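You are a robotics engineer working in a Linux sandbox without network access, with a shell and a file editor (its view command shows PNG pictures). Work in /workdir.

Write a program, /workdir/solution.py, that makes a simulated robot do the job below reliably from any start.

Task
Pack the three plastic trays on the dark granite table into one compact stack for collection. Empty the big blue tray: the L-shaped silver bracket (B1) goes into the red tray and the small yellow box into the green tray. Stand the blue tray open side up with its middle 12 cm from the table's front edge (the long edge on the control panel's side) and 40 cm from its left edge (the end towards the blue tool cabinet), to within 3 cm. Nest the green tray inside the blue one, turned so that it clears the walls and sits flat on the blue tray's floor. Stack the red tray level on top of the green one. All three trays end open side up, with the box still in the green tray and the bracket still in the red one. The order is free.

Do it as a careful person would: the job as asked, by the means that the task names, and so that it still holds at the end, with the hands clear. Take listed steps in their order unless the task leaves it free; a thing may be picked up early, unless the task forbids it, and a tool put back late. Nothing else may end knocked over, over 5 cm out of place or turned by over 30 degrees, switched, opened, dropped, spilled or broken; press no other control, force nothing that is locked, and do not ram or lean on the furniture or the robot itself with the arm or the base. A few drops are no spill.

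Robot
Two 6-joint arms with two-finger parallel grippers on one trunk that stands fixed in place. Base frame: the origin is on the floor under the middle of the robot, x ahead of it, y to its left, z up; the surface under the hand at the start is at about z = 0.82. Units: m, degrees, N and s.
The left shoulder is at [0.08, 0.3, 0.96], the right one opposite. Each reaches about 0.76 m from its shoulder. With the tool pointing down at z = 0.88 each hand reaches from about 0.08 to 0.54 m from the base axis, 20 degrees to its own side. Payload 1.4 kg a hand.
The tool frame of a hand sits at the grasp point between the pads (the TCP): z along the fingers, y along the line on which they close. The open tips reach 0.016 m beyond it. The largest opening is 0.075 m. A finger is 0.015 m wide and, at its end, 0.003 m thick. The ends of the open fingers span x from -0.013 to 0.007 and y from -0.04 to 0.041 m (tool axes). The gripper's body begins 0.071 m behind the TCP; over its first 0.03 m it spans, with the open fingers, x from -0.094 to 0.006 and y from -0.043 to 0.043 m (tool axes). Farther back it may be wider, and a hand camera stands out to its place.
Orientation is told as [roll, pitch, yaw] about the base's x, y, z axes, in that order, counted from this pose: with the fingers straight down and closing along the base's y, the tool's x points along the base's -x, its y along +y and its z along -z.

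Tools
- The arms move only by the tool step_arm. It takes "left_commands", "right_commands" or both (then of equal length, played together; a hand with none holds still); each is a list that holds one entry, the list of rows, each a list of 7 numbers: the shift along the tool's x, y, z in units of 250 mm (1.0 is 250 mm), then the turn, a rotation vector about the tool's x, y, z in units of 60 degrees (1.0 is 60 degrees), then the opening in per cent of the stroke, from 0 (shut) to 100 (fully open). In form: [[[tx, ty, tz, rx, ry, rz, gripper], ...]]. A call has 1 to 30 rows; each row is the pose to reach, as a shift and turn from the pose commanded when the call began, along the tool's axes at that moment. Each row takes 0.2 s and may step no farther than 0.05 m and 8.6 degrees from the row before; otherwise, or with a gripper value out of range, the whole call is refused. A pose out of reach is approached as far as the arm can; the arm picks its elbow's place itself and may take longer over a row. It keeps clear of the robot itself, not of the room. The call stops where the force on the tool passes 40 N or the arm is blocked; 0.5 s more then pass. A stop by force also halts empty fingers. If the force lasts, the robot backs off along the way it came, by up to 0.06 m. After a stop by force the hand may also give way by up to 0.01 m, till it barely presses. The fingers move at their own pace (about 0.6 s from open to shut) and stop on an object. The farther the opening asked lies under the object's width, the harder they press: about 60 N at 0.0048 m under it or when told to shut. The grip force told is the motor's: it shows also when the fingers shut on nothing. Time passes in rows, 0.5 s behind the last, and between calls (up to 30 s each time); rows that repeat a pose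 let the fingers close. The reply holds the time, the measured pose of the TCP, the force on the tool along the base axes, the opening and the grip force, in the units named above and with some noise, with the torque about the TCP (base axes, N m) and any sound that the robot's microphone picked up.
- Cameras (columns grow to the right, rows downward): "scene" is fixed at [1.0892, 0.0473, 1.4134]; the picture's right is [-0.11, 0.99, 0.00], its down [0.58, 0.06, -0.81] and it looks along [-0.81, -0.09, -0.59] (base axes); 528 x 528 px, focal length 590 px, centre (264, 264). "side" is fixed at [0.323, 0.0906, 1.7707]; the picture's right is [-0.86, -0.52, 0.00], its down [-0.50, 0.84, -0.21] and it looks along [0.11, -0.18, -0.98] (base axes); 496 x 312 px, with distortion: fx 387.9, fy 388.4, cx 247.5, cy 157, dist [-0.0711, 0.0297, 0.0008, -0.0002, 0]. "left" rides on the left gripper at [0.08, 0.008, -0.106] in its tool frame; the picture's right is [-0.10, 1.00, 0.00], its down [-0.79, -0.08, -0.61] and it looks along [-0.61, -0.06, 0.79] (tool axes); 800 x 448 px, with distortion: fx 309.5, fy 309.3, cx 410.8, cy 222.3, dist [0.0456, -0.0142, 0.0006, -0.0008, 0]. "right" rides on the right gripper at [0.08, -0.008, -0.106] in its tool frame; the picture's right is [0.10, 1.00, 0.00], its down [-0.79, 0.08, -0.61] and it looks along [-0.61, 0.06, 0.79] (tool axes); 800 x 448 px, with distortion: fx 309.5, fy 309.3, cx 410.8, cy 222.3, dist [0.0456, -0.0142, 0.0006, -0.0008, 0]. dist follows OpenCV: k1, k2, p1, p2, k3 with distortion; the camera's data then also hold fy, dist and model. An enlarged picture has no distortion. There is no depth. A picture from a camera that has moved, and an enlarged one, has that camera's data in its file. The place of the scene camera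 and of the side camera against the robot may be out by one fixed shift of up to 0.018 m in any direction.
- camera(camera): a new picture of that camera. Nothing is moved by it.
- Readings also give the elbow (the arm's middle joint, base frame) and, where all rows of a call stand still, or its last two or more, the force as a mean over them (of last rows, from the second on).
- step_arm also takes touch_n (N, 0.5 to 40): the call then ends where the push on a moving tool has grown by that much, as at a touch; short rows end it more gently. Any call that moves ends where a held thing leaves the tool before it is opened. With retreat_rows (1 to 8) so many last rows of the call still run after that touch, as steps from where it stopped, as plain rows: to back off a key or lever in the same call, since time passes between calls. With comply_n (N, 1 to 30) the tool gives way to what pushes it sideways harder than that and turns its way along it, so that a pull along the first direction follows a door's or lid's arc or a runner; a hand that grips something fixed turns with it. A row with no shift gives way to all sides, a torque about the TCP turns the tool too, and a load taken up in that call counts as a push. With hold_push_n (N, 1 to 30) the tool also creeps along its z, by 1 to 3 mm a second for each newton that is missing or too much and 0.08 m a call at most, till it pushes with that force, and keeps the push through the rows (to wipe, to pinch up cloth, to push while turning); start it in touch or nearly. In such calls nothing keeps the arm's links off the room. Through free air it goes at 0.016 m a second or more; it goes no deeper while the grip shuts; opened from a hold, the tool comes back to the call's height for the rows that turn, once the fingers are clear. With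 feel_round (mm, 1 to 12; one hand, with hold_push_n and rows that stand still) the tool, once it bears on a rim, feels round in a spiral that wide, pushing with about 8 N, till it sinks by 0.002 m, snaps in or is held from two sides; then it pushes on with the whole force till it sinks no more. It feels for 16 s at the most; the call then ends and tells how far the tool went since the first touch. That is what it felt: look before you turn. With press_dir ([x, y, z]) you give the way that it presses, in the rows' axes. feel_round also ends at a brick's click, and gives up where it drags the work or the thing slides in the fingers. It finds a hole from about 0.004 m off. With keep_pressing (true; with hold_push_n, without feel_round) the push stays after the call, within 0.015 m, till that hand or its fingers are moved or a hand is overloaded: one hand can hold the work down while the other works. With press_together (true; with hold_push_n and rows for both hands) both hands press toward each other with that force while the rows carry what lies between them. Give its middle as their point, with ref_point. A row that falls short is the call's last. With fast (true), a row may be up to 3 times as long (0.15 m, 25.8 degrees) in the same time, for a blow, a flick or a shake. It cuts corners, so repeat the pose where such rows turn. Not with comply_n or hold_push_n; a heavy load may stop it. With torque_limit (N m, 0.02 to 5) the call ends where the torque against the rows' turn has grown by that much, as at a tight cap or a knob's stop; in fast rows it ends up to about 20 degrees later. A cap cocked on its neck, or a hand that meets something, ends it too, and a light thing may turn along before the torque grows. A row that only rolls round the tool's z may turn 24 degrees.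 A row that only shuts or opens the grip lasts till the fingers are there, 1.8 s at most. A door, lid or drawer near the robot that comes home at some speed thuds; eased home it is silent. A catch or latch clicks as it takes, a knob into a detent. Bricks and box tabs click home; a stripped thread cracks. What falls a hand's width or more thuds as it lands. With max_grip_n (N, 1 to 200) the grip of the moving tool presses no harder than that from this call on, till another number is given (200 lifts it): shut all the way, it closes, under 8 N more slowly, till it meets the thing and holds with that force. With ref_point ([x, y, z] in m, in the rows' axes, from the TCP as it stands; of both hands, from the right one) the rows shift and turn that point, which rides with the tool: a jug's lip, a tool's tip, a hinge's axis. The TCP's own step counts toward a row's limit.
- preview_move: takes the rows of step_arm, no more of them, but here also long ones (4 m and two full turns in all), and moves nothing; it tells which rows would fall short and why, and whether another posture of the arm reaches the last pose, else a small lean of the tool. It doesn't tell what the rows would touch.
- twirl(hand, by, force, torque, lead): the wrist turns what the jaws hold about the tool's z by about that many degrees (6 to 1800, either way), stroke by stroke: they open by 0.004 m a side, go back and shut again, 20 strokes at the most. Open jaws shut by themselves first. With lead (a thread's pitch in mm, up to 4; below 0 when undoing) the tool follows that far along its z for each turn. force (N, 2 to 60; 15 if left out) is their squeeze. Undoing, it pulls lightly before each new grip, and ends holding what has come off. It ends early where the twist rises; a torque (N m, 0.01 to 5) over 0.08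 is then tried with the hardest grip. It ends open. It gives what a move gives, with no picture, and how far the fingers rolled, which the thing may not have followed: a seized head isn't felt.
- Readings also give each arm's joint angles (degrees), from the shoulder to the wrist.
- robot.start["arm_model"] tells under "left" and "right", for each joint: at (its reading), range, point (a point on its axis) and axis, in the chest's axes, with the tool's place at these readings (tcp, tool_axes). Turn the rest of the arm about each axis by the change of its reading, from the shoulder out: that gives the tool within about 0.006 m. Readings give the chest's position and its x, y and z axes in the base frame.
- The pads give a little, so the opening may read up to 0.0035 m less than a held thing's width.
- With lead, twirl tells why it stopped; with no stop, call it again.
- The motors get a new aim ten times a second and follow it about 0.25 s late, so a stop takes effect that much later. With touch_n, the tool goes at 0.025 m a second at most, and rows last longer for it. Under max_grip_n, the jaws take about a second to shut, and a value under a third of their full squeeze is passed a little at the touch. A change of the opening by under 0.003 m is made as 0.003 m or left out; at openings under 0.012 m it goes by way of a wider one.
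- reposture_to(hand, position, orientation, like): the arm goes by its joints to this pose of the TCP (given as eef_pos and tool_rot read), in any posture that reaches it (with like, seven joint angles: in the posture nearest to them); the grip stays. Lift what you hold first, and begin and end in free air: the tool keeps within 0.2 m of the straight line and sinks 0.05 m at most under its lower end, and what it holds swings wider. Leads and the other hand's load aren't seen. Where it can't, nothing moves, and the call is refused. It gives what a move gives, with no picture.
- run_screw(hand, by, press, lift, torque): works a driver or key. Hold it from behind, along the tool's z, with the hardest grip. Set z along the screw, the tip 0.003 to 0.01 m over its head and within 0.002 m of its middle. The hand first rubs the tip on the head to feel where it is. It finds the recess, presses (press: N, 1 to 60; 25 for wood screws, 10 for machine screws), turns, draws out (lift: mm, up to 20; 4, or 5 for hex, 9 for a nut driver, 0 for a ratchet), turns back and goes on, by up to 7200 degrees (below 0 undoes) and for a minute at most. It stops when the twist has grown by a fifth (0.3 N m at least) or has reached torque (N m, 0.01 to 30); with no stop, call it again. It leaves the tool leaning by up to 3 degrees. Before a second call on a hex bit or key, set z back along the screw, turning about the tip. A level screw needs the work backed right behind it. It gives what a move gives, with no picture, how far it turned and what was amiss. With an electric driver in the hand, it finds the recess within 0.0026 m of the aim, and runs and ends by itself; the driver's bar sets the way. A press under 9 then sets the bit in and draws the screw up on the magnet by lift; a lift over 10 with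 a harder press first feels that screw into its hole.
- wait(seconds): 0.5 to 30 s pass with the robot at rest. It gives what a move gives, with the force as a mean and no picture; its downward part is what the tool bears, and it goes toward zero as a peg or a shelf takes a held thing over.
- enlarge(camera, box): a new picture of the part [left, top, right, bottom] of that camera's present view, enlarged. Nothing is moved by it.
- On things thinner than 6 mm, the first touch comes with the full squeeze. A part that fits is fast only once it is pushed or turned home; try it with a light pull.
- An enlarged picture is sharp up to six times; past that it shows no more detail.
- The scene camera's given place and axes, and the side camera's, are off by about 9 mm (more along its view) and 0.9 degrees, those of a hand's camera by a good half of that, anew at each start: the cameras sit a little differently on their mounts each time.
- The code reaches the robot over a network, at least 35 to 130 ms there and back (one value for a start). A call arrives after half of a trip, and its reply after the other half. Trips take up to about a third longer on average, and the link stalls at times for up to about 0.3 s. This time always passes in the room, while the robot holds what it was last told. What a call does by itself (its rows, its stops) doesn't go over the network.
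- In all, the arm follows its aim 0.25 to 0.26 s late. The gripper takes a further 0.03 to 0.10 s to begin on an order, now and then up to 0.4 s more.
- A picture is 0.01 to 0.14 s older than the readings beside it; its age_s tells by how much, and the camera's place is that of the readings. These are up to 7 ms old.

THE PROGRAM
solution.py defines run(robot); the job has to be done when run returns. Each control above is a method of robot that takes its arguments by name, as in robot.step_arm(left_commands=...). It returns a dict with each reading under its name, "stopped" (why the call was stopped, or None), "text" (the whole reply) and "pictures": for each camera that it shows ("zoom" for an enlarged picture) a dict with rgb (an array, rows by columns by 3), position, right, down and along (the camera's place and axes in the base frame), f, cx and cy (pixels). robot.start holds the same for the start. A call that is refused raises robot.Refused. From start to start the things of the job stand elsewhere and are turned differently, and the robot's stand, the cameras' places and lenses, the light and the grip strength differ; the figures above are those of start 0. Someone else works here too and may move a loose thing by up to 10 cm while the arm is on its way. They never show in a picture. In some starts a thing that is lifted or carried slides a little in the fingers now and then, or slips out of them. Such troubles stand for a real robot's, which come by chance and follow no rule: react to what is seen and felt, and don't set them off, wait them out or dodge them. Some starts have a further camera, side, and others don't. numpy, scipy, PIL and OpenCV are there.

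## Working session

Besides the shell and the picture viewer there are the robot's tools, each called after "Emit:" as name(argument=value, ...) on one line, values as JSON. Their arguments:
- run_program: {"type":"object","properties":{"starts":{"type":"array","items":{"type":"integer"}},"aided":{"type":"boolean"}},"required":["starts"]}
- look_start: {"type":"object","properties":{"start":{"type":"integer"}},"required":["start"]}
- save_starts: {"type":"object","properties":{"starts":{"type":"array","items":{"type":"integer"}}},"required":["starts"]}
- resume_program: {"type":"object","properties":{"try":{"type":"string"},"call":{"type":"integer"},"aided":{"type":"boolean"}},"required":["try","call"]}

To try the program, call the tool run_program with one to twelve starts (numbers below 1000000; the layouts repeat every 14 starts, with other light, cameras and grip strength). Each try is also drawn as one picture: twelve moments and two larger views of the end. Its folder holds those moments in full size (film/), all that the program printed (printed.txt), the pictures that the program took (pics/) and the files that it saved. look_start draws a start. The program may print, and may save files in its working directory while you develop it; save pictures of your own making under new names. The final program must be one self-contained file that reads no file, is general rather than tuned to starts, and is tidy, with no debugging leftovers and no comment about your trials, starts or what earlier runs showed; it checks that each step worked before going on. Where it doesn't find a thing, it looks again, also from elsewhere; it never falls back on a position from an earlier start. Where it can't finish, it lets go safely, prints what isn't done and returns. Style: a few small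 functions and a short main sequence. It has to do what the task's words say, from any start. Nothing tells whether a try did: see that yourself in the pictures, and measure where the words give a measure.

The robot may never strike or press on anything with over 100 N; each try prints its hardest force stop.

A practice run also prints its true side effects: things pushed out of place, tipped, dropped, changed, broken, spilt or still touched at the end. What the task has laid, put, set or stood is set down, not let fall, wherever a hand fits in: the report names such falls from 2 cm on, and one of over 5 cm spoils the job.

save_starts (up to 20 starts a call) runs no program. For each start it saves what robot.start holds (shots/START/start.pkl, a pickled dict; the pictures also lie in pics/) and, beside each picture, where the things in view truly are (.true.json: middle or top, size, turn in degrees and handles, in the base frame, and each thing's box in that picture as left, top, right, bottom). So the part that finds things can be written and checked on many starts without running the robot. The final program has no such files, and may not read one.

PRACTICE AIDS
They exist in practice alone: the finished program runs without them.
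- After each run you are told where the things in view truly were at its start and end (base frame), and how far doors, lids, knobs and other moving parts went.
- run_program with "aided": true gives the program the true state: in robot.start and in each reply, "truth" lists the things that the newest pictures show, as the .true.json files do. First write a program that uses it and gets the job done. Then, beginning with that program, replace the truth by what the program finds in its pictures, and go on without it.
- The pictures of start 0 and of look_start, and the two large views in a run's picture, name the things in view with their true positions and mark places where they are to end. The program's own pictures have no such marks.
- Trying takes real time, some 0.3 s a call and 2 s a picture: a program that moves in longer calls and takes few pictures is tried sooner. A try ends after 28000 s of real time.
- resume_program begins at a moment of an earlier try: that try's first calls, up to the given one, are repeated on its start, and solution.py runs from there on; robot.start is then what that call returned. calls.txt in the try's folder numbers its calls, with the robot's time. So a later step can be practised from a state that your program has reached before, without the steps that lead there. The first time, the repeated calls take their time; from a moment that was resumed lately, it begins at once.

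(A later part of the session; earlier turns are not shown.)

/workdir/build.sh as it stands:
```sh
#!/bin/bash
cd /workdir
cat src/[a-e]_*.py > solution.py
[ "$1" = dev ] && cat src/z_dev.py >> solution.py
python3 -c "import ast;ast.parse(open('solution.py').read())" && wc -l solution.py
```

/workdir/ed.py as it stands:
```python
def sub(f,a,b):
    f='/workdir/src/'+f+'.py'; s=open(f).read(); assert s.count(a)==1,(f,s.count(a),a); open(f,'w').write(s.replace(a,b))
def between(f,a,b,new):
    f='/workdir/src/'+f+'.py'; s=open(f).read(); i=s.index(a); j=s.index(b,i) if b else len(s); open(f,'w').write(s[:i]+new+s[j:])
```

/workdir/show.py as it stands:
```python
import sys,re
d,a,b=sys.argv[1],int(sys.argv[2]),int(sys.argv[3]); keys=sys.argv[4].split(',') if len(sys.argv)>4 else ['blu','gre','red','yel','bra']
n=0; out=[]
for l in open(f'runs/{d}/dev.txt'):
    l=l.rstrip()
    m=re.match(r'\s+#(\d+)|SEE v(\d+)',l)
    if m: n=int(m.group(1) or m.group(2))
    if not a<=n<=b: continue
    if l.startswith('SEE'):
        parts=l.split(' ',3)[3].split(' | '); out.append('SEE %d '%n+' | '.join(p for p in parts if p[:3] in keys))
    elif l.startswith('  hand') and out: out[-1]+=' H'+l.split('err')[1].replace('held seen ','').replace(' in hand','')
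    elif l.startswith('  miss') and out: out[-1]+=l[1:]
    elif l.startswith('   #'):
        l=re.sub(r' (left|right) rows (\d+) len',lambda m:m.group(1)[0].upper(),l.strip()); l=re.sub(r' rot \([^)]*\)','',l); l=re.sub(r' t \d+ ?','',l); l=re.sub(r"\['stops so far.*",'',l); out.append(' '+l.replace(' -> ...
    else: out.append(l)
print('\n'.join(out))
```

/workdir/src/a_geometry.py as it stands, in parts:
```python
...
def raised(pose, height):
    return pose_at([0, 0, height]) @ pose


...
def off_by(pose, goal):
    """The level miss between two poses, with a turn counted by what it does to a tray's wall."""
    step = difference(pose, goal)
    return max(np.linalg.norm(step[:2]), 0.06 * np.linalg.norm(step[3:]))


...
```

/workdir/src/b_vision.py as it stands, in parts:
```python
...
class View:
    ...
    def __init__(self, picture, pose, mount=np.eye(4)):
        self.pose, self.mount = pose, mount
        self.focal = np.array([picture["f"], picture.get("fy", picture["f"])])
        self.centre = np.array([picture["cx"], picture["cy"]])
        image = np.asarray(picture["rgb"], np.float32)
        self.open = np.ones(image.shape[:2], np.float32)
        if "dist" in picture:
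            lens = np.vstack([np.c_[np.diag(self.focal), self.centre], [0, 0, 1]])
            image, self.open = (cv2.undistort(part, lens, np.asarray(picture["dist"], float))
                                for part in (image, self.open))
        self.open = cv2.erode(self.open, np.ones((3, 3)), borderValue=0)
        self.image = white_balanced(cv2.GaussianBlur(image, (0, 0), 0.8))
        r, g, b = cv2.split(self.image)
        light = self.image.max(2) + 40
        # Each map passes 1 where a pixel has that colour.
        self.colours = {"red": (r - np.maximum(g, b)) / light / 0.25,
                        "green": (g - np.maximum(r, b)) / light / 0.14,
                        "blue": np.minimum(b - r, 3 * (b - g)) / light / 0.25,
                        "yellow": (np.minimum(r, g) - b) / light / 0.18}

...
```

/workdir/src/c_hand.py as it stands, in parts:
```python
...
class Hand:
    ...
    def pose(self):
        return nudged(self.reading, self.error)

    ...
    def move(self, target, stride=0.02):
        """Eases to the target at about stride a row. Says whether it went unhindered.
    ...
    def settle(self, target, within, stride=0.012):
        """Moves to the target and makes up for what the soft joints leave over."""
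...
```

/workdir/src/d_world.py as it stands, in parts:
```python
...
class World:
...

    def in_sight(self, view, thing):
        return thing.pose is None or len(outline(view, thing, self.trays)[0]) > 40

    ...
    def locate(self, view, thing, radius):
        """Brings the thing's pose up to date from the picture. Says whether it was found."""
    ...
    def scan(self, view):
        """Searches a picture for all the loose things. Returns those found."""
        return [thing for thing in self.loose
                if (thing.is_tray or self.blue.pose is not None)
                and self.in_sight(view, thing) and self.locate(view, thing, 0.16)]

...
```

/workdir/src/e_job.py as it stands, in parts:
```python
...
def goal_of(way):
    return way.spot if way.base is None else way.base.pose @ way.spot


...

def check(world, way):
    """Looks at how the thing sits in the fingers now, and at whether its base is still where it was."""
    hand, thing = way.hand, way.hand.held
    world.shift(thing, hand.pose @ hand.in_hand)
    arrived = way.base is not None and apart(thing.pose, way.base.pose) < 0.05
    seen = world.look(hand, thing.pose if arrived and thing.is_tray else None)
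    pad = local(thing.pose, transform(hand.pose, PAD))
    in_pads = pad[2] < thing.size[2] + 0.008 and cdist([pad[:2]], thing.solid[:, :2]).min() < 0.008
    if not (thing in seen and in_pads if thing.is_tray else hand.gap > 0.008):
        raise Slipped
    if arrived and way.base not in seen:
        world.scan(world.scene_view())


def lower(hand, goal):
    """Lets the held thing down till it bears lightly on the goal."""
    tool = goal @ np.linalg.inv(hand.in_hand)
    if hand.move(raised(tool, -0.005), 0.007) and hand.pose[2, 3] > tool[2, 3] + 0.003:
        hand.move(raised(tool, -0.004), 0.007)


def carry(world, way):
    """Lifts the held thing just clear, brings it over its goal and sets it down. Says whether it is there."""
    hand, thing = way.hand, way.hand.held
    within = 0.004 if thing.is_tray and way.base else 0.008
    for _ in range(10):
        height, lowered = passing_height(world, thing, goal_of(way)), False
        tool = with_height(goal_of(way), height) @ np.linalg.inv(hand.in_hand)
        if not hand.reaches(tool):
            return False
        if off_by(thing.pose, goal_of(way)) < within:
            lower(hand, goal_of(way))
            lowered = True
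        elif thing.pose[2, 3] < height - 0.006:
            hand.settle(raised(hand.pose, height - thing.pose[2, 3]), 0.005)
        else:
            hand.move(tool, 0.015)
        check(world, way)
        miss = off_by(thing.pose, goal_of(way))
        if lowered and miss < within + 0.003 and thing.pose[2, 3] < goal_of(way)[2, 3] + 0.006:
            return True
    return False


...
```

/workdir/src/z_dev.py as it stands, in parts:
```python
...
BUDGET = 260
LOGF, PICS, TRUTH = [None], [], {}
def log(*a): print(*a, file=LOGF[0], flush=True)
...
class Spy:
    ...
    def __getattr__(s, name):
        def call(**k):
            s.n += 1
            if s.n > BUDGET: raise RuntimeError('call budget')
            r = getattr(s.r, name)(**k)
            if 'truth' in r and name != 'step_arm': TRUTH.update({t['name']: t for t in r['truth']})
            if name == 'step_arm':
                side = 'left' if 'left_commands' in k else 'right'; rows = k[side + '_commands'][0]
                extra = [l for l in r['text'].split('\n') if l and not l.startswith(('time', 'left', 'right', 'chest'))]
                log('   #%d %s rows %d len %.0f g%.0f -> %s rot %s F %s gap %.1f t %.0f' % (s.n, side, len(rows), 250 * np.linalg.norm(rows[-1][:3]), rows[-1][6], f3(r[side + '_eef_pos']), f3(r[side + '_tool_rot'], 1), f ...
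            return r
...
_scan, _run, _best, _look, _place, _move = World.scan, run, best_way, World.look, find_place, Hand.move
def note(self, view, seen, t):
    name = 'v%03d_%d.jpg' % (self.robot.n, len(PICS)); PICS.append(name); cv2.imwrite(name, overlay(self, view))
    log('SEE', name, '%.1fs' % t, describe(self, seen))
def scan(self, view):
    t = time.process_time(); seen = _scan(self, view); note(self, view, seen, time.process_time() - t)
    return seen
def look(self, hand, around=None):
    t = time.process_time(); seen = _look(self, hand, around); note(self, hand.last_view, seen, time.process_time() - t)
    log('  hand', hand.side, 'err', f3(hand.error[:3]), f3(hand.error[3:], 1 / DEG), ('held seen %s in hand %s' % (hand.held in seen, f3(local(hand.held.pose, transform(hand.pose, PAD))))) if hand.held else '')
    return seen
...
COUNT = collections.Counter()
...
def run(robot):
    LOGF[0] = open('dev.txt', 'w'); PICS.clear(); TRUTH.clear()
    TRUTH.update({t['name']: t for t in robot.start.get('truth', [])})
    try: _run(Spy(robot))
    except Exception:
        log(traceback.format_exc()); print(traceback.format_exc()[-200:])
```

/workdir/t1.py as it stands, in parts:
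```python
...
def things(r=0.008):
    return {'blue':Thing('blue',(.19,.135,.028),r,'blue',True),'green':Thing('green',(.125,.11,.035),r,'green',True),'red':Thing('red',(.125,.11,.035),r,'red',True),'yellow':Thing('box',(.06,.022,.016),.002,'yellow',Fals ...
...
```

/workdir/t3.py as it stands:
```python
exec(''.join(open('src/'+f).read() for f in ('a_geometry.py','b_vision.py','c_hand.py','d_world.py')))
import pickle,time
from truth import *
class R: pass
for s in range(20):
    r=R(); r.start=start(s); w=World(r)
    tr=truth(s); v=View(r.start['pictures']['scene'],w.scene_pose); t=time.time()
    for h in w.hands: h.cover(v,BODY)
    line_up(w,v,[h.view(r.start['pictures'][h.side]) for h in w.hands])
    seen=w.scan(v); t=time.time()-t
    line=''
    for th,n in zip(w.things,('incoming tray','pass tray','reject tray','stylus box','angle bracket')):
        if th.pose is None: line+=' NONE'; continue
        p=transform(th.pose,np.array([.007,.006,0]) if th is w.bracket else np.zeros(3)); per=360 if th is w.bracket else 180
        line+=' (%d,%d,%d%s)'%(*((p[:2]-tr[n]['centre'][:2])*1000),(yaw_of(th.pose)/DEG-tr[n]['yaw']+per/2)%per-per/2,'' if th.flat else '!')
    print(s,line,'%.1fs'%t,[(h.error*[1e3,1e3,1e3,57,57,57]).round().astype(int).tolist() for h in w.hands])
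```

View /workdir/m.png

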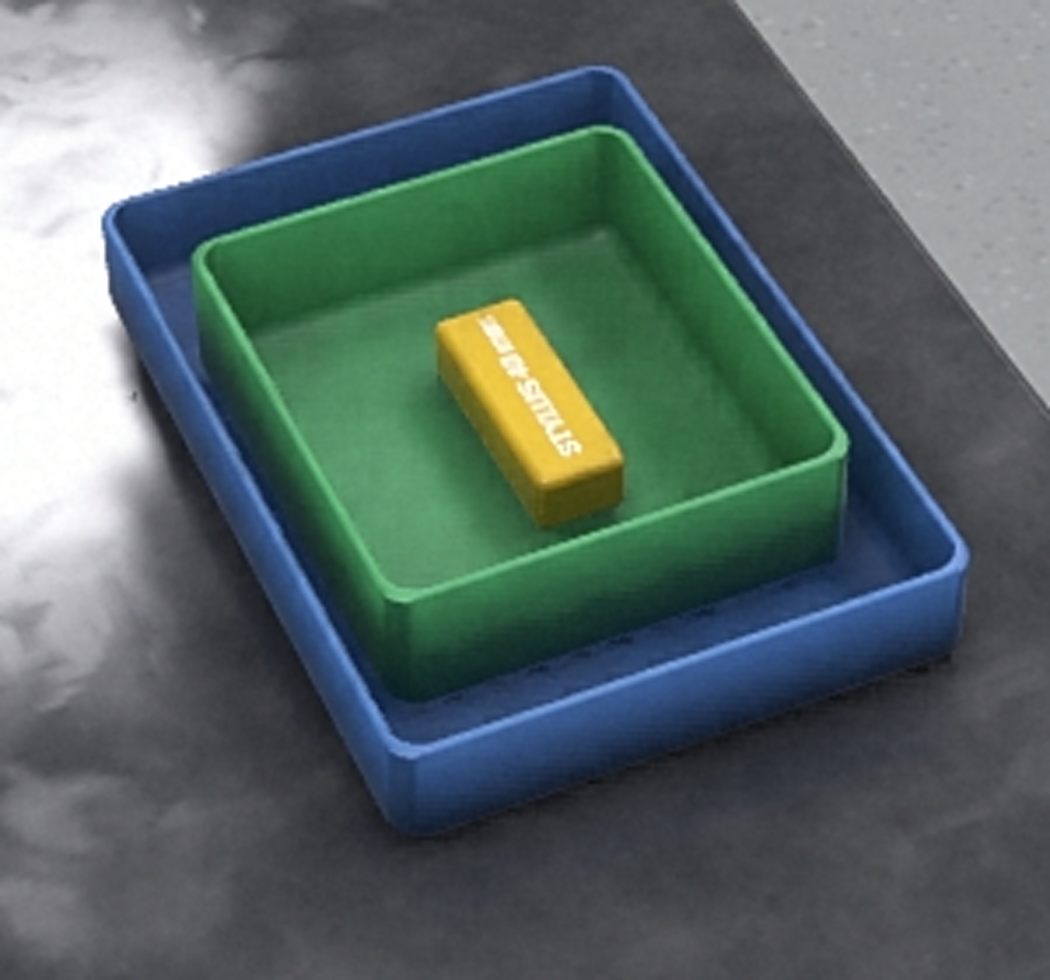

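```bash
cd /workdir; python3 show.py 008_start6 74 126 blu,gre | cut -c1-200; echo; python3 show.py 008_start6 160 177 gre,red | cut -c1-200
```

```text
SEE 74 blu* (471,-50,0) 89 t0 e(2,1,0)-0 T0 | gre (519,-331,0) 19 t0 e(1,-0,0)-1 T0
PLAN green tray -> blue tray right grip (-61,4,32) pitch 15 heading -71 -> -1 cost 10.1 0.1s
 #75R 157 g36(447,-311,923) F (-4,-0,-1) 27.4 miss (0,-0,-1)
SEE 76 blu (471,-50,0) 89 t0 e(2,1,0)-0 T0 | gre* (519,-331,0) 19 t0 e(1,-0,0)-1 T0 H (-0,2,-2) (-2,-1,2)
 #77R 58 g36(460,-350,884) F (-4,2,0) 27.4 miss (-0,-1,-0)
SEE 78 blu (471,-50,0) 89 t0 e(2,1,0)-0 T0 | gre* (519,-331,0) 20 t0 e(1,-0,0)-0 T0 H (-1,3,-1) (-2,-1,2)
 #79R 34 g36(462,-351,854) F (0,-0,2) 27.4 miss (2,-1,1)
SEE 80 blu (471,-50,0) 89 t0 e(2,1,0)-0 T0 | gre* (519,-332,0) 20 t0 e(1,-1,0)-0 T0 H (-1,3,0) (-2,-0,2)
 #81R 0 g0(462,-351,853) F (-0,0,1) 2.3
 #82R 56 g0(458,-350,896) F (-0,0,-2) 2.3 miss (-4,1,-2)
SEE 83 blu (471,-50,0) 89 t0 e(2,1,0)-0 T0 | gre*! (515,-331,41) 19 t2 e(1,-0,0)0 T2 H (-1,2,-0) (-2,-0,2) True (-60,-1,28)
 #84R 240 g0(467,-116,898) F (-5,-3,-1) 2.3 miss (1,-4,-1)
SEE 86 blu* (470,-50,0) 89 t0 e(1,1,0)-0 T0 | gre*! (474,-56,41) 88 t1 e(1,1,-3)0 T2 H (0,1,-2) (-2,0,2) True (-61,-0,28)
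 #87R 11 g0(464,-111,899) F (4,1,-0) 2.3 miss (0,1,-2)
SEE 89 blu* (470,-50,0) 89 t0 e(1,1,0)-0 T0 | gre*! (470,-50,42) 89 t1 e(1,1,-3)0 T2 H (0,0,-3) (-2,0,2) True (-61,-0,28)
 #90R 54 g0(466,-111,859) F (1,1,2) 2.3 miss (2,1,4)
SEE 92 blu* (470,-50,0) 89 t0 e(1,1,0)-0 T0 | gre*! (479,-47,4) 89 t3 e(8,1,-3)0 T3 H (1,1,-2) (-1,-0,2) True (-61,7,32)
 #93R 53 g0(465,-112,896) F (0,-0,-4) 2.3 miss (-1,-1,-4)
SEE 95 blu* (470,-50,0) 89 t0 e(1,1,0)-0 T0 | gre*! (471,-48,41) 88 t1 e(2,1,-2)-1 T2 H (0,2,-2) (-2,-0,2) True (-61,-0,28)
 #96R 54 g0(466,-112,859) F (-1,-1,2) 2.3 miss (1,1,4)
SEE 98 blu* (470,-50,0) 89 t0 e(1,1,0)-0 T0 | gre*! (479,-50,5) 89 t2 e(9,1,-2)0 T2 H (1,1,-0) (-2,-1,1) True (-60,6,31)
 #99R 53 g0(464,-113,895) F (-2,-0,-3) 2.3 miss (-2,-1,-4)
SEE 101 blu* (470,-50,0) 89 t0 e(1,1,0)-0 T0 | gre*! (470,-52,40) 89 t1 e(3,1,-1)-1 T1 H (1,0,-1) (-2,-0,1) True (-61,-0,28)
 #102R 54 g0(466,-111,858) F (1,0,3) 2.3 miss (2,1,4)
SEE 104 blu* (470,-50,0) 89 t0 e(1,1,0)-0 T0 | gre*! (479,-49,4) 89 t2 e(8,0,-1)0 T2 H (1,0,-0) (-2,-1,1) True (-60,6,31)
 #105R 53 g0(465,-112,892) F (1,1,-3) 2.3 miss (-1,-1,-7)
 #106R 7 g0(466,-111,899) F (4,3,-2) 2.3 miss (-0,-0,0)
SEE 108 blu* (470,-50,0) 89 t0 e(1,1,0)-0 T0 | gre*! (474,-49,45) 88 t1 e(2,1,-1)-1 T1 H (1,0,-2) (-2,-0,1) True (-61,-0,28)
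 #109R 58 g0(466,-111,859) F (1,0,2) 2.3 miss (2,1,5)
SEE 111 blu* (470,-50,0) 89 t0 e(1,1,0)-0 T0 | gre*! (479,-49,4) 90 t2 e(9,1,-1)-0 T2 H (1,1,-0) (-2,-1,1) True (-60,7,31)
 #112R 53 g0(465,-112,895) F (2,0,-3) 2.3 miss (-1,-1,-4)
SEE 113 blu (470,-50,0) 89 t0 e(1,1,0)-0 T0 | gre*! (471,-50,42) 89 t1 e(3,1,0)-1 T1 H (1,1,-1) (-2,-1,2) True (-61,-0,28)
 #114R 240 g0(456,-346,897) F (-5,1,-2) 2.3 miss (-2,3,-2)
SEE 115 blu (470,-50,0) 89 t0 e(1,1,0)-0 T0 | gre*! (515,-328,44) 20 t1 e(3,-3,0)-0 T1 H (1,1,-1) (-2,-1,2) True (-60,-0,28)
 #116R 51 g0(463,-348,853) F (-6,0,1) 2.3 miss (3,1,4)
SEE 117 blu (470,-50,0) 89 t0 e(1,1,0)-0 T0 | gre*! (521,-330,-0) 19 t0 e(2,-1,-1)-1 T0 H (0,0,-1) (-2,-1,2) True (-61,-1,27)
 #118R 0 g36(464,-348,853) F (-1,-1,2) 27.3
 #119R 55 g36(464,-348,895) F (0,0,-2) 27.3 miss (1,-0,-2)
 #120R 50 g36(449,-310,926) F (-0,-1,-2) 27.3 miss (-2,0,1)
SEE 122 blu* (471,-50,0) 89 t0 e(2,1,0)-0 T0 | gre* (522,-329,0) 20 t0 e(3,1,0)-0 T0 H (-1,1,-2) (-2,-3,2)
 #123R 151 g100(363,-373,1032) F (0,0,-1) 74.9 miss (2,-2,-0)
SEE 124 blu* (471,-50,0) 89 t0 e(2,1,0)-0 T0 | gre* (520,-330,0) 20 t0 e(1,0,0)-0 T0
SEE 125 blu* (471,-50,0) 89 t0 e(2,1,0)-0 T0 | gre (520,-330,0) 20 t0 e(1,0,0)-0 T0
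PLAN green tray -> blue tray right grip (-61,4,32) pitch 15 heading -70 -> -1 cost 10.1 0.1s
 #126R 158 g36(447,-308,922) F (-4,-0,-1) 27.2 miss (-2,2,-1)

 #160L 228 g0(448,4,913) F (-5,4,-3) 2.3 miss (-2,0,2)
SEE 162 gre* (475,-50,4) 89 t0 e(3,-0,0)-1 T0 | red*! (473,-44,56) -0 t0 e(2,1,-3)-0 T1 H (5,6,-6) (3,3,-2) True (-17,54,26)
 #163L 6 g0(450,-2,914) F (-6,4,-3) 2.3 miss (1,0,-0)
SEE 165 gre* (476,-50,4) 89 t0 e(4,0,0)-1 T0 | red*! (476,-50,57) -1 t1 e(3,-0,-3)0 T1 H (5,7,-6) (2,2,-2) True (-17,54,26)
 #166L 16 g0(451,-1,895) F (4,-4,2) 2.3 miss (1,1,4)
SEE 168 gre* (476,-49,4) 89 t0 e(4,1,0)-1 T0 | red*! (475,-51,39) -1 t2 e(3,0,-2)0 T1 H (3,5,-6) (3,1,-2) True (-18,54,26)
 #169L 0 g36(451,-3,895) F (2,-0,0) 27.3
 #170L 37 g36(453,-4,940) F (-5,4,-1) 27.3 miss (2,-1,1)
 #171L 57 g36(413,-4,969) F (5,-3,2) 27.3 miss (-0,-1,-1)
SEE 173 gre* (476,-50,4) 90 t0 e(4,0,0)-0 T0 | red* (475,-51,39) -1 t0 e(3,0,0)0 T0 H (3,6,-6) (3,0,-2)
 #174L 377 g100(357,364,1035) F (-3,-2,-2) 74.8 miss (-0,1,-1)
SEE 175 gre* (455,-56,4) 179 t0 e(-17,-6,0)89 T0 | red* (476,-51,39) -1 t0 e(4,-0,0)-0 T0
SEE 176 gre* (471,-56,4) 179 t0 e(-1,-6,0)89 T0 | red* (476,-51,39) -1 t0 e(4,-0,0)0 T0
PLAN green tray -> blue tray right grip (61,5,32) pitch 25 heading 89 -> -1 cost 12.0 0.1s
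 #177R 286 g36(408,-102,964) F (-6,-3,-3) 27.2 miss (1,-1,1)
```

```bash
cd /workdir; python3 show.py 008_start10 108 153 gre,red | cut -c1-200
```

```text
 #108L 0 g0(484,221,852) F (0,1,2) 2.3
 #109L 69 g0(480,221,901) F (0,1,-3) 2.3 miss (-4,1,-8)
 #110L 11 g0(488,220,912) F (-1,0,-3) 2.3 miss (3,-1,3)
SEE 111 gre* (415,45,4) -90 t0 e(-1,1,0)0 T0 | red*! (509,277,58) 70 t1 e(-3,1,-0)1 T1 H (-3,3,-1) (-1,-0,-3) True (-60,-0,26)
 #112L 220 g0(355,50,906) F (-0,1,-1) 2.3 miss (-3,4,-3)
SEE 114 gre* (415,45,4) -90 t0 e(-1,1,0)0 T0 | red*! (415,46,52) 1 t1 e(-2,-1,-1)0 T1 H (-0,0,-2) (-1,-0,-3) True (-61,-0,26)
 #115L 16 g0(356,49,892) F (4,-3,3) 2.3 miss (2,0,4)
SEE 117 gre* (414,45,4) -90 t0 e(-2,1,0)0 T0 | red*! (417,43,39) 0 t1 e(-2,-1,-0)0 T0 H (-1,-1,-2) (-1,-0,-3) True (-60,0,26)
 #118L 0 g36(357,48,891) F (1,-0,-1) 27.3
 #119L 49 g36(359,48,934) F (-1,-1,-2) 27.3 miss (2,-0,-1)
 #120L 50 g36(358,85,966) F (2,-3,2) 27.3 miss (-1,-3,3)
SEE 122 gre* (414,44,4) -90 t0 e(-2,0,0)0 T0 | red* (416,43,39) 0 t0 e(-2,-1,0)0 T0 H (-1,-3,-2) (-1,-0,-3)
 #123L 294 g100(360,374,1029) F (-3,-1,-1) 75.0 miss (-1,1,-3)
SEE 124 gre* (401,40,4) -88 t0 e(-15,-4,0)2 T0 | red* (416,43,39) 0 t0 e(-2,-1,0)0 T0
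SEE 125 gre (401,40,4) -88 t0 e(-15,-4,0)2 T0 | red* (416,43,39) 0 t0 e(-2,-1,0)0 T0
PLAN red tray -> green tray left grip (-4,54,32) pitch 15 heading 0 -> 2 cost 8.9 0.1s
 #126L 284 g36(372,103,963) F (-3,3,-1) 27.5 miss (0,4,-1)
SEE 127 gre (402,40,4) -88 t0 e(-14,-4,0)2 T0 | red* (416,43,39) 0 t0 e(-2,-1,0)0 T0 H (-4,-0,-3) (-1,1,-2)
 #128L 60 g36(414,94,925) F (-2,1,0) 27.5 miss (-1,-2,1)
SEE 129 gre* (402,41,4) -88 t0 e(-14,-3,0)2 T0 | red* (416,42,39) 0 t0 e(-2,-2,0)0 T0 H (-4,-2,-2) (-0,0,-2)
 #130L 35 g36(419,98,894) F (-1,-2,2) 27.5 miss (3,0,2)
SEE 131 gre* (402,42,4) -89 t0 e(-14,-2,0)1 T0 | red* (416,42,39) 0 t0 e(-2,-2,0)0 T0 H (-4,-1,-1) (-0,1,-2)
 #132L 0 g0(419,98,894) F (-1,-1,2) 2.3
 #133L 30 g0(415,99,907) F (7,-4,-2) 2.3 miss (-4,1,-5)
 #134L 9 g0(420,99,912) F (-0,-2,-2) 2.3 miss (1,1,-0)
SEE 136 gre* (402,42,4) -89 t0 e(-14,-2,0)1 T0 | red*! (417,45,56) -0 t0 e(-1,-1,0)-0 T0 H (-4,-1,-3) (-1,1,-3) True (3,54,28)
 #137L 21 g0(406,96,913) F (5,-2,0) 2.3 miss (3,-0,0)
SEE 139 gre (402,42,4) -89 t0 e(-14,-2,0)1 T0 | red*! (406,44,57) 2 t1 e(-2,-0,-1)-0 T0 H (-3,2,-3) (-1,1,-3) True (3,54,28)
SEE 140 gre*! (413,42,12) -87 t14 e(-7,-1,8)3 T0 | red! (405,47,64) 5 t15 e(-8,4,6)3 T0
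 #141L 25 g0(395,98,903) F (2,-2,5) 2.3 miss (-1,-1,12)
 #142L 19 g0(397,97,900) F (-3,2,9) 2.3 miss (0,-1,8)
SEE 144 gre*! (415,41,13) -87 t13 e(-6,-2,9)3 T0 | red*! (404,43,51) 4 t12 e(-2,-1,-1)0 T12 H (-3,2,-1) (0,1,-3) True (3,54,28)
 #145L 0 g36(398,97,886) F (0,1,1) 27.3
 #146L 87 g36(398,96,961) F (0,1,-2) 27.3 miss (1,-1,-1)
 #147L 50 g36(360,92,994) F (3,-1,2) 27.3 miss (1,-1,2)
SEE 149 gre! (415,41,13) -87 t13 e(-6,-2,9)3 T0 | red* (405,44,48) 4 t0 e(1,0,9)0 T0 H (-1,0,0) (1,1,-2)
 #150L 279 g100(362,370,1027) F (2,-1,1) 75.0 miss (1,-0,-2)
SEE 151 gre*! (415,41,13) -87 t13 e(-6,-2,9)3 T0 | red* (410,46,48) 4 t0 e(6,2,9)0 T0
SEE 152 gre! (415,41,13) -87 t13 e(-6,-2,9)3 T0 | red* (410,47,48) 4 t0 e(6,3,9)0 T0
PLAN green tray -> blue tray left grip (-61,-4,32) pitch 15 heading 3 -> 1 cost 9.8 0.2s
 #153L 278 g36(364,101,968) F (0,2,-0) 27.3 miss (3,-1,-1)
```

```bash
cd /workdir; df -h . | tail -1; nproc; python3 - <<'E'
from ed import *
sub('b_vision','''"green": (g - np.maximum(r, b)) / light / 0.14,''','''"green": np.minimum(g - r, 3 * (g - 0.8 * b)) / light / 0.16,''')
sub('d_world','''        return [thing for thing in self.loose
                if (thing.is_tray or self.blue.pose is not None)
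                and self.in_sight(view, thing) and self.locate(view, thing, 0.16)]''','''        return [thing for thing in self.loose
                if (thing.is_tray or self.blue.pose is not None) and not self.buried(thing)
                and self.in_sight(view, thing) and self.locate(view, thing, 0.16)]''')
sub('d_world','''    def in_sight(self, view, thing):''','''    def buried(self, thing):
        """Whether the thing is in a tray and under another, so that too little of it shows to search for it."""
        return thing.base is not None and any(tray.base in (thing, thing.base) and tray is not thing
                                              for tray in self.trays)

    def in_sight(self, view, thing):''')
between('e_job','''        if off_by(thing.pose, goal_of(way)) < within:
            lower''','''        check(world, way)
        miss''','''        if thing.pose[2, 3] < height - 0.007:
            hand.settle(raised(hand.pose, height - thing.pose[2, 3]), 0.005)
        elif off_by(thing.pose, goal_of(way)) > within:
            hand.move(tool, 0.015)
        else:
            lower(hand, goal_of(way))
            lowered = True
''')
sub('z_dev','''            if 'truth' in r and name''','''            for cam, p in (r.get('pictures') or {}).items(): SHOTS.append((cam, {a: b for a, b in p.items() if a != 'rgb'}))
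            if 'truth' in r and name''')
sub('z_dev','''LOGF, PICS, TRUTH = [None], [], {}''','''LOGF, PICS, TRUTH, SHOTS, SNAPS = [None], [], {}, [], []
def state(w):
    ix = lambda t: None if t is None else w.things.index(t)
    return dict(things=[(t.pose, ix(t.base), t.flat) for t in w.things], scene=w.scene_pose, place=w.place, n=w.robot.n, shot=len(SHOTS),
                hands=[dict({k: getattr(h, k) for k in ('error', 'usual_error', 'reading', 'gap', 'in_hand', 'mount')}, held=ix(h.held)) for h in w.hands])''')
sub('z_dev','''    t = time.process_time(); seen = _scan(self, view); note(self, view, seen, time.process_time() - t)
''','''    s = state(self); t = time.process_time(); seen = _scan(self, view); note(self, view, seen, time.process_time() - t)
    SNAPS.append(('scan', s, None, dict(TRUTH)))
''')
sub('z_dev','''    t = time.process_time(); seen = _look(self, hand, around); note(self, hand.last_view, seen, time.process_time() - t)
''','''    s = state(self); t = time.process_time(); seen = _look(self, hand, around); note(self, hand.last_view, seen, time.process_time() - t)
    SNAPS.append(('look', s, (hand.side, around), dict(TRUTH)))
''')
sub('z_dev','''print(traceback.format_exc()[-200:])
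''','''print(traceback.format_exc()[-100:])
    start = dict(robot.start, pictures={c: {a: b for a, b in p.items() if a != 'rgb'} for c, p in robot.start['pictures'].items()})
    pickle.dump((start, SHOTS, SNAPS), open('snaps.pkl', 'wb'))
''')
sub('z_dev','PICS.clear(); TRUTH.clear()','PICS.clear(); TRUTH.clear(); SHOTS.clear(); SNAPS.clear(); COUNT.clear()')
E
./build.sh dev; python3 t3.py 2>&1 | tail -22 | cut -c1-220
```

```text
/dev/vda        252G  2.1G   80G   3% /
2
1192 solution.py
0  (-2,-3,0) (-6,-3,0) (-1,0,0) (0,-4,-1) (0,-4,0) 1.1s [[-1, -2, -7, -2, -1, 4], [0, 2, -4, -2, 0, 3]]
1  (0,-2,0) (-2,-1,0) (0,-1,-1) (2,-2,-1) (2,-2,0) 1.1s [[-1, -1, -1, -1, 4, -4], [0, 1, -8, 4, 1, -4]]
2  (0,-3,0) (-1,-3,0) (1,-5,0) (0,-4,0) (1,-4,0) 1.1s [[0, 0, 1, -2, -1, 1], [0, 0, -4, 1, 0, 0]]
3  (-3,0,0) (-6,0,-1) (1,2,0) (-3,-1,-1) (-2,1,0) 1.1s [[1, 2, 6, -1, -1, -1], [0, -2, -9, 0, -2, -2]]
4  (0,0,0) (3,0,0) (0,-1,0) (2,-2,0) (1,-4,0) 1.0s [[0, 1, -5, 1, -2, 4], [0, -1, 0, -1, -3, -2]]
5  (0,-1,0) (-2,-1,0) (1,-1,0) (0,0,0) (1,0,0) 1.0s [[-1, 2, -4, -2, -1, -1], [1, -2, 1, 2, -3, -2]]
6  (1,-10,0) (0,-6,0) (5,-12,0) (3,-10,0) (4,-13,0) 1.0s [[0, 2, -2, -2, 0, -3], [0, -2, -2, -2, 0, 1]]
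7  (-1,0,-1) (-5,0,0) (1,2,0) (0,-1,-1) (1,-1,-1) 1.0s [[-1, 0, 2, -1, 5, 2], [0, 0, -4, 1, 4, 1]]
8  (0,0,0) (-1,0,0) (0,1,0) (2,0,0) (2,-1,0) 1.0s [[-1, 0, 2, -3, 2, 0], [1, 1, 3, 1, -2, 0]]
9  (0,-4,0) (-1,-3,0) (0,-2,0) (-1,-5,0) (0,-7,0) 1.0s [[0, 0, -3, 1, -2, 0], [0, 0, 0, 0, 3, 2]]
10  (0,0,0) (-1,-1,0) (0,0,0) (0,0,0) (0,0,0) 1.0s [[-1, 1, 1, -2, 0, -3], [0, -1, -8, 0, 0, 1]]
11  (2,-2,0) (0,0,0) (4,-3,0) (4,-2,-1) (4,-2,0) 1.1s [[-1, 0, 2, 0, 1, -2], [0, 0, -8, -1, 0, 4]]
12  (1,0,0) (0,0,0) (0,-1,0) (2,0,0) (2,-1,0) 1.1s [[0, 0, -4, -2, 0, 1], [-1, 0, -3, 2, 1, -4]]
13  (2,6,0) (5,6,0) (-1,6,0) (4,5,0) (4,4,0) 1.1s [[0, 0, 1, 2, 1, -1], [-1, 0, 0, 1, 1, 2]]
14  (-6,-5,0) (-8,-5,0) (-4,-3,0) (-4,-5,0) (-4,-5,0) 1.1s [[0, -1, -7, -2, -1, 4], [0, 1, -4, -1, 0, 4]]
15  (3,0,0) (2,0,0) (3,-1,-1) (5,-1,0) (5,-1,0) 1.2s [[-1, 1, -2, 0, 3, -3], [0, -1, -2, 5, 1, -4]]
16  (-2,0,0) (0,0,0) (-5,0,0) (0,0,1) (-1,0,0) 1.2s [[0, -1, 1, -2, -2, 2], [0, 1, 1, 1, 0, 2]]
17  (2,0,0) (1,0,0) (0,-1,0) (6,0,0) (4,-1,0) 1.2s [[0, 1, 0, -1, -1, 0], [0, -1, 1, 0, -3, -2]]
18  (0,-3,0) (2,-2,0) (-1,-4,0) (1,-2,0) (0,-2,0) 1.1s [[0, 1, -1, 1, -2, 4], [0, -1, 0, -1, -3, -2]]
19  (-5,3,0) (-2,1,1) (-7,3,0) (-2,1,0) (-4,2,0) 1.2s [[0, 4, 0, -2, -1, 0], [0, -3, -4, 1, -3, -2]]
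```

Emit:
run_program(starts=[2,3,4,5,6,7,8,9,10,11,12,13], aided=true)

```text
start 2: the program ran to its end; ended at 171 s after 126 calls; force stops 0; side effects: none; picture: runs/009_start2/film.png
truly, at the start (base frame, m): angle bracket middle [0.622, 0.064, 0.831], turned -90.0 degrees; reject tray middle [0.524, 0.265, 0.837], turned -160.0 degrees; stylus box middle [0.619, -0.026, 0.832], turned 0.0 degrees; pass tray middle [0.531, -0.204, 0.837], turned 117.0 degrees; incoming tray middle [0.589, 0.036, 0.834], turned -90.0 degrees; granite table middle [1.0, -0.43, 0.755], turned -90.0 degrees; program dial middle [0.69, -0.294, 0.852], turned to 0.0 degrees (shut 0.0, open 150.0); speed dial middle [0.69, -0.228, 0.852], turned to 75.0 degrees (shut 0.0, open 150.0); minus y key middle [0.696, -0.378, 0.847], slid to -0.0 (shut 0.0, open 0.003); minus x key middle [0.726, -0.348, 0.847], slid to -0.0 (shut 0.0, open 0.003); down key middle [0.704, -0.454, 0.847], slid to -0.0 (shut 0.0, open 0.003); plus x key middle [0.726, -0.408, 0.847], slid to -0.0 (shut 0.0, open 0.003); back light switch middle [0.756, -0.29, 0.846], turned to -11.0 degrees (shut -11.0, open 11.0); dome light switch middle [0.756, -0.255, 0.846], turned to -11.0 degrees (shut -11.0, open 11.0); park key middle [0.704, -0.5, 0.847], slid to -0.0 (shut 0.0, open 0.003); plus y key middle [0.756, -0.378, 0.847], slid to -0.0 (shut 0.0, open 0.003)
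truly, at the end (base frame, m): angle bracket middle [0.532, -0.011, 0.87], turned -90.0 degrees; reject tray middle [0.523, -0.005, 0.876], turned -179.0 degrees; stylus box middle [0.521, -0.008, 0.836], turned 0.0 degrees; pass tray middle [0.52, -0.004, 0.841], turned 90.0 degrees; incoming tray middle [0.519, -0.006, 0.834], turned -90.0 degrees; granite table middle [1.0, -0.43, 0.755], turned -90.0 degrees; program dial middle [0.69, -0.294, 0.852], turned to 0.0 degrees (shut 0.0, open 150.0); minus y key middle [0.696, -0.378, 0.847], slid to -0.0 (shut 0.0, open 0.003); speed dial middle [0.69, -0.228, 0.852], turned to 75.0 degrees (shut 0.0, open 150.0); down key middle [0.704, -0.454, 0.847], slid to -0.0 (shut 0.0, open 0.003); minus x key middle [0.726, -0.348, 0.847], slid to -0.0 (shut 0.0, open 0.003); plus x key middle [0.726, -0.408, 0.847], slid to -0.0 (shut 0.0, open 0.003); park key middle [0.704, -0.5, 0.847], slid to -0.0 (shut 0.0, open 0.003); run key middle [0.704, -0.54, 0.847], slid to -0.0 (shut 0.0, open 0.003); plus y key middle [0.756, -0.378, 0.847], slid to -0.0 (shut 0.0, open 0.003); up key middle [0.751, -0.454, 0.847], slid to -0.0 (shut 0.0, open 0.003)
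truly, parts that move: program dial turns from 0 (shut) to 150 (open) degrees: 0 at the start, 0 to 0 on the way, 0 at the end; speed dial turns from 0 (shut) to 150 (open) degrees: 75 at the start, 75 to 75 on the way, 75 at the end; minus y key slides from 0 (shut) to 3 (open) mm: -0 at the start, -0 to -0 on the way, -0 at the end; minus x key slides from 0 (shut) to 3 (open) mm: -0 at the start, -0 to -0 on the way, -0 at the end; down key slides from 0 (shut) to 3 (open) mm: -0 at the start, -0 to -0 on the way, -0 at the end; plus x key slides from 0 (shut) to 3 (open) mm: -0 at the start, -0 to -0 on the way, -0 at the end; back light switch turns from -11 (shut) to 11 (open) degrees: -11 at the start, -11 to -11 on the way, -11 at the end; dome light switch turns from -11 (shut) to 11 (open) degrees: -11 at the start, -11 to -11 on the way, -11 at the end
The trays are stacked.

start 3: the program ran to its end; ended at 182 s after 127 calls; force stops 0; side effects: none; picture: runs/009_start3/film.png
truly, at the start (base frame, m): angle bracket middle [0.624, 0.011, 0.831], turned -90.0 degrees; reject tray middle [0.493, 0.28, 0.837], turned 39.0 degrees; stylus box middle [0.621, -0.079, 0.832], turned 0.0 degrees; pass tray middle [0.487, -0.226, 0.837], turned -33.0 degrees; incoming tray middle [0.591, -0.017, 0.834], turned -90.0 degrees; granite table middle [0.95, -0.43, 0.755], turned -90.0 degrees; program dial middle [0.64, -0.294, 0.852], turned to 0.0 degrees (shut 0.0, open 150.0); speed dial middle [0.64, -0.228, 0.852], turned to 75.0 degrees (shut 0.0, open 150.0); minus y key middle [0.646, -0.378, 0.847], slid to -0.0 (shut 0.0, open 0.003); minus x key middle [0.676, -0.348, 0.847], slid to -0.0 (shut 0.0, open 0.003); down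 key middle [0.654, -0.454, 0.847], slid to -0.0 (shut 0.0, open 0.003); plus x key middle [0.676, -0.408, 0.847], slid to -0.0 (shut 0.0, open 0.003); back light switch middle [0.706, -0.29, 0.846], turned to -11.0 degrees (shut -11.0, open 11.0); dome light switch middle [0.706, -0.255, 0.846], turned to -11.0 degrees (shut -11.0, open 11.0); plus y key middle [0.706, -0.378, 0.847], slid to -0.0 (shut 0.0, open 0.003); ring light switch middle [0.706, -0.22, 0.846], turned to 11.0 degrees (shut -11.0, open 11.0)
truly, at the end (base frame, m): angle bracket middle [0.477, 0.004, 0.87], turned 0.0 degrees; reject tray middle [0.468, -0.001, 0.876], turned 0.0 degrees; stylus box middle [0.467, -0.001, 0.836], turned -90.0 degrees; pass tray middle [0.467, 0.0, 0.841], turned -90.0 degrees; incoming tray middle [0.465, -0.002, 0.834], turned -90.0 degrees; granite table middle [0.95, -0.43, 0.755], turned -90.0 degrees; minus y key middle [0.646, -0.378, 0.847], slid to -0.0 (shut 0.0, open 0.003); program dial middle [0.64, -0.294, 0.852], turned to 0.0 degrees (shut 0.0, open 150.0); down key middle [0.654, -0.454, 0.847], slid to -0.0 (shut 0.0, open 0.003); speed dial middle [0.64, -0.228, 0.852], turned to 75.0 degrees (shut 0.0, open 150.0); plus x key middle [0.676, -0.408, 0.847], slid to -0.0 (shut 0.0, open 0.003); park key middle [0.654, -0.5, 0.847], slid to -0.0 (shut 0.0, open 0.003); minus x key middle [0.676, -0.348, 0.847], slid to -0.0 (shut 0.0, open 0.003); run key middle [0.654, -0.54, 0.847], slid to -0.0 (shut 0.0, open 0.003); plus y key middle [0.706, -0.378, 0.847], slid to -0.0 (shut 0.0, open 0.003); up key middle [0.701, -0.454, 0.847], slid to -0.0 (shut 0.0, open 0.003)
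truly, parts that move: program dial turns from 0 (shut) to 150 (open) degrees: 0 at the start, 0 to 0 on the way, 0 at the end; speed dial turns from 0 (shut) to 150 (open) degrees: 75 at the start, 75 to 75 on the way, 75 at the end; minus y key slides from 0 (shut) to 3 (open) mm: -0 at the start, -0 to -0 on the way, -0 at the end; minus x key slides from 0 (shut) to 3 (open) mm: -0 at the start, -0 to -0 on the way, -0 at the end; down key slides from 0 (shut) to 3 (open) mm: -0 at the start, -0 to -0 on the way, -0 at the end; plus x key slides from 0 (shut) to 3 (open) mm: -0 at the start, -0 to -0 on the way, -0 at the end; back light switch turns from -11 (shut) to 11 (open) degrees: -11 at the start, -11 to -11 on the way, -11 at the end; dome light switch turns from -11 (shut) to 11 (open) degrees: -11 at the start, -11 to -11 on the way, -11 at the end
The trays are stacked.

start 4: the program ran to its end; ended at 186 s after 130 calls; force stops 0; side effects: none; picture: runs/009_start4/film.png
truly, at the start (base frame, m): angle bracket middle [0.63, -0.027, 0.831], turned -90.0 degrees; reject tray middle [0.551, 0.176, 0.837], turned 65.0 degrees; stylus box middle [0.627, -0.117, 0.832], turned 0.0 degrees; pass tray middle [0.509, -0.337, 0.837], turned 38.0 degrees; incoming tray middle [0.597, -0.055, 0.834], turned -90.0 degrees; granite table middle [1.0, -0.48, 0.755], turned -90.0 degrees; speed dial middle [0.69, -0.278, 0.852], turned to 75.0 degrees (shut 0.0, open 150.0); program dial middle [0.69, -0.344, 0.852], turned to 0.0 degrees (shut 0.0, open 150.0); minus y key middle [0.696, -0.428, 0.847], slid to -0.0 (shut 0.0, open 0.003); minus x key middle [0.726, -0.398, 0.847], slid to -0.0 (shut 0.0, open 0.003); dome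 light switch middle [0.756, -0.305, 0.846], turned to -11.0 degrees (shut -11.0, open 11.0); ring light switch middle [0.756, -0.27, 0.846], turned to 11.0 degrees (shut -11.0, open 11.0); back light switch middle [0.756, -0.34, 0.846], turned to -11.0 degrees (shut -11.0, open 11.0); plus x key middle [0.726, -0.458, 0.847], slid to -0.0 (shut 0.0, open 0.003); down key middle [0.704, -0.504, 0.847], slid to -0.0 (shut 0.0, open 0.003); plus y key middle [0.756, -0.428, 0.847], slid to -0.0 (shut 0.0, open 0.003)
truly, at the end (base frame, m): angle bracket middle [0.518, -0.065, 0.87], turned 179.0 degrees; reject tray middle [0.522, -0.052, 0.876], turned -1.0 degrees; stylus box middle [0.524, -0.051, 0.836], turned 89.0 degrees; pass tray middle [0.523, -0.052, 0.841], turned 89.0 degrees; incoming tray middle [0.521, -0.053, 0.834], turned -91.0 degrees; granite table middle [1.0, -0.48, 0.755], turned -90.0 degrees; program dial middle [0.69, -0.344, 0.852], turned to 0.0 degrees (shut 0.0, open 150.0); minus y key middle [0.696, -0.428, 0.847], slid to -0.0 (shut 0.0, open 0.003); speed dial middle [0.69, -0.278, 0.852], turned to 75.0 degrees (shut 0.0, open 150.0); down key middle [0.704, -0.504, 0.847], slid to -0.0 (shut 0.0, open 0.003); minus x key middle [0.726, -0.398, 0.847], slid to -0.0 (shut 0.0, open 0.003); plus x key middle [0.726, -0.458, 0.847], slid to -0.0 (shut 0.0, open 0.003); park key middle [0.704, -0.55, 0.847], slid to -0.0 (shut 0.0, open 0.003); back light switch middle [0.756, -0.34, 0.846], turned to -11.0 degrees (shut -11.0, open 11.0); plus y key middle [0.756, -0.428, 0.847], slid to -0.0 (shut 0.0, open 0.003)
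truly, parts that move: speed dial turns from 0 (shut) to 150 (open) degrees: 75 at the start, 75 to 75 on the way, 75 at the end; program dial turns from 0 (shut) to 150 (open) degrees: 0 at the start, 0 to 0 on the way, 0 at the end; minus y key slides from 0 (shut) to 3 (open) mm: -0 at the start, -0 to -0 on the way, -0 at the end; minus x key slides from 0 (shut) to 3 (open) mm: -0 at the start, -0 to -0 on the way, -0 at the end; dome light switch turns from -11 (shut) to 11 (open) degrees: -11 at the start, -11 to -11 on the way, -11 at the end; ring light switch turns from -11 (shut) to 11 (open) degrees: 11 at the start, 11 to 11 on the way, 11 at the end; back light switch turns from -11 (shut) to 11 (open) degrees: -11 at the start, -11 to -11 on the way, -11 at the end; plus x key slides from 0 (shut) to 3 (open) mm: -0 at the start, -0 to -0 on the way, -0 at the end
The trays are stacked.

start 5: the program ran to its end; ended at 164 s after 128 calls; force stops 0; side effects: none; picture: runs/009_start5/film.png
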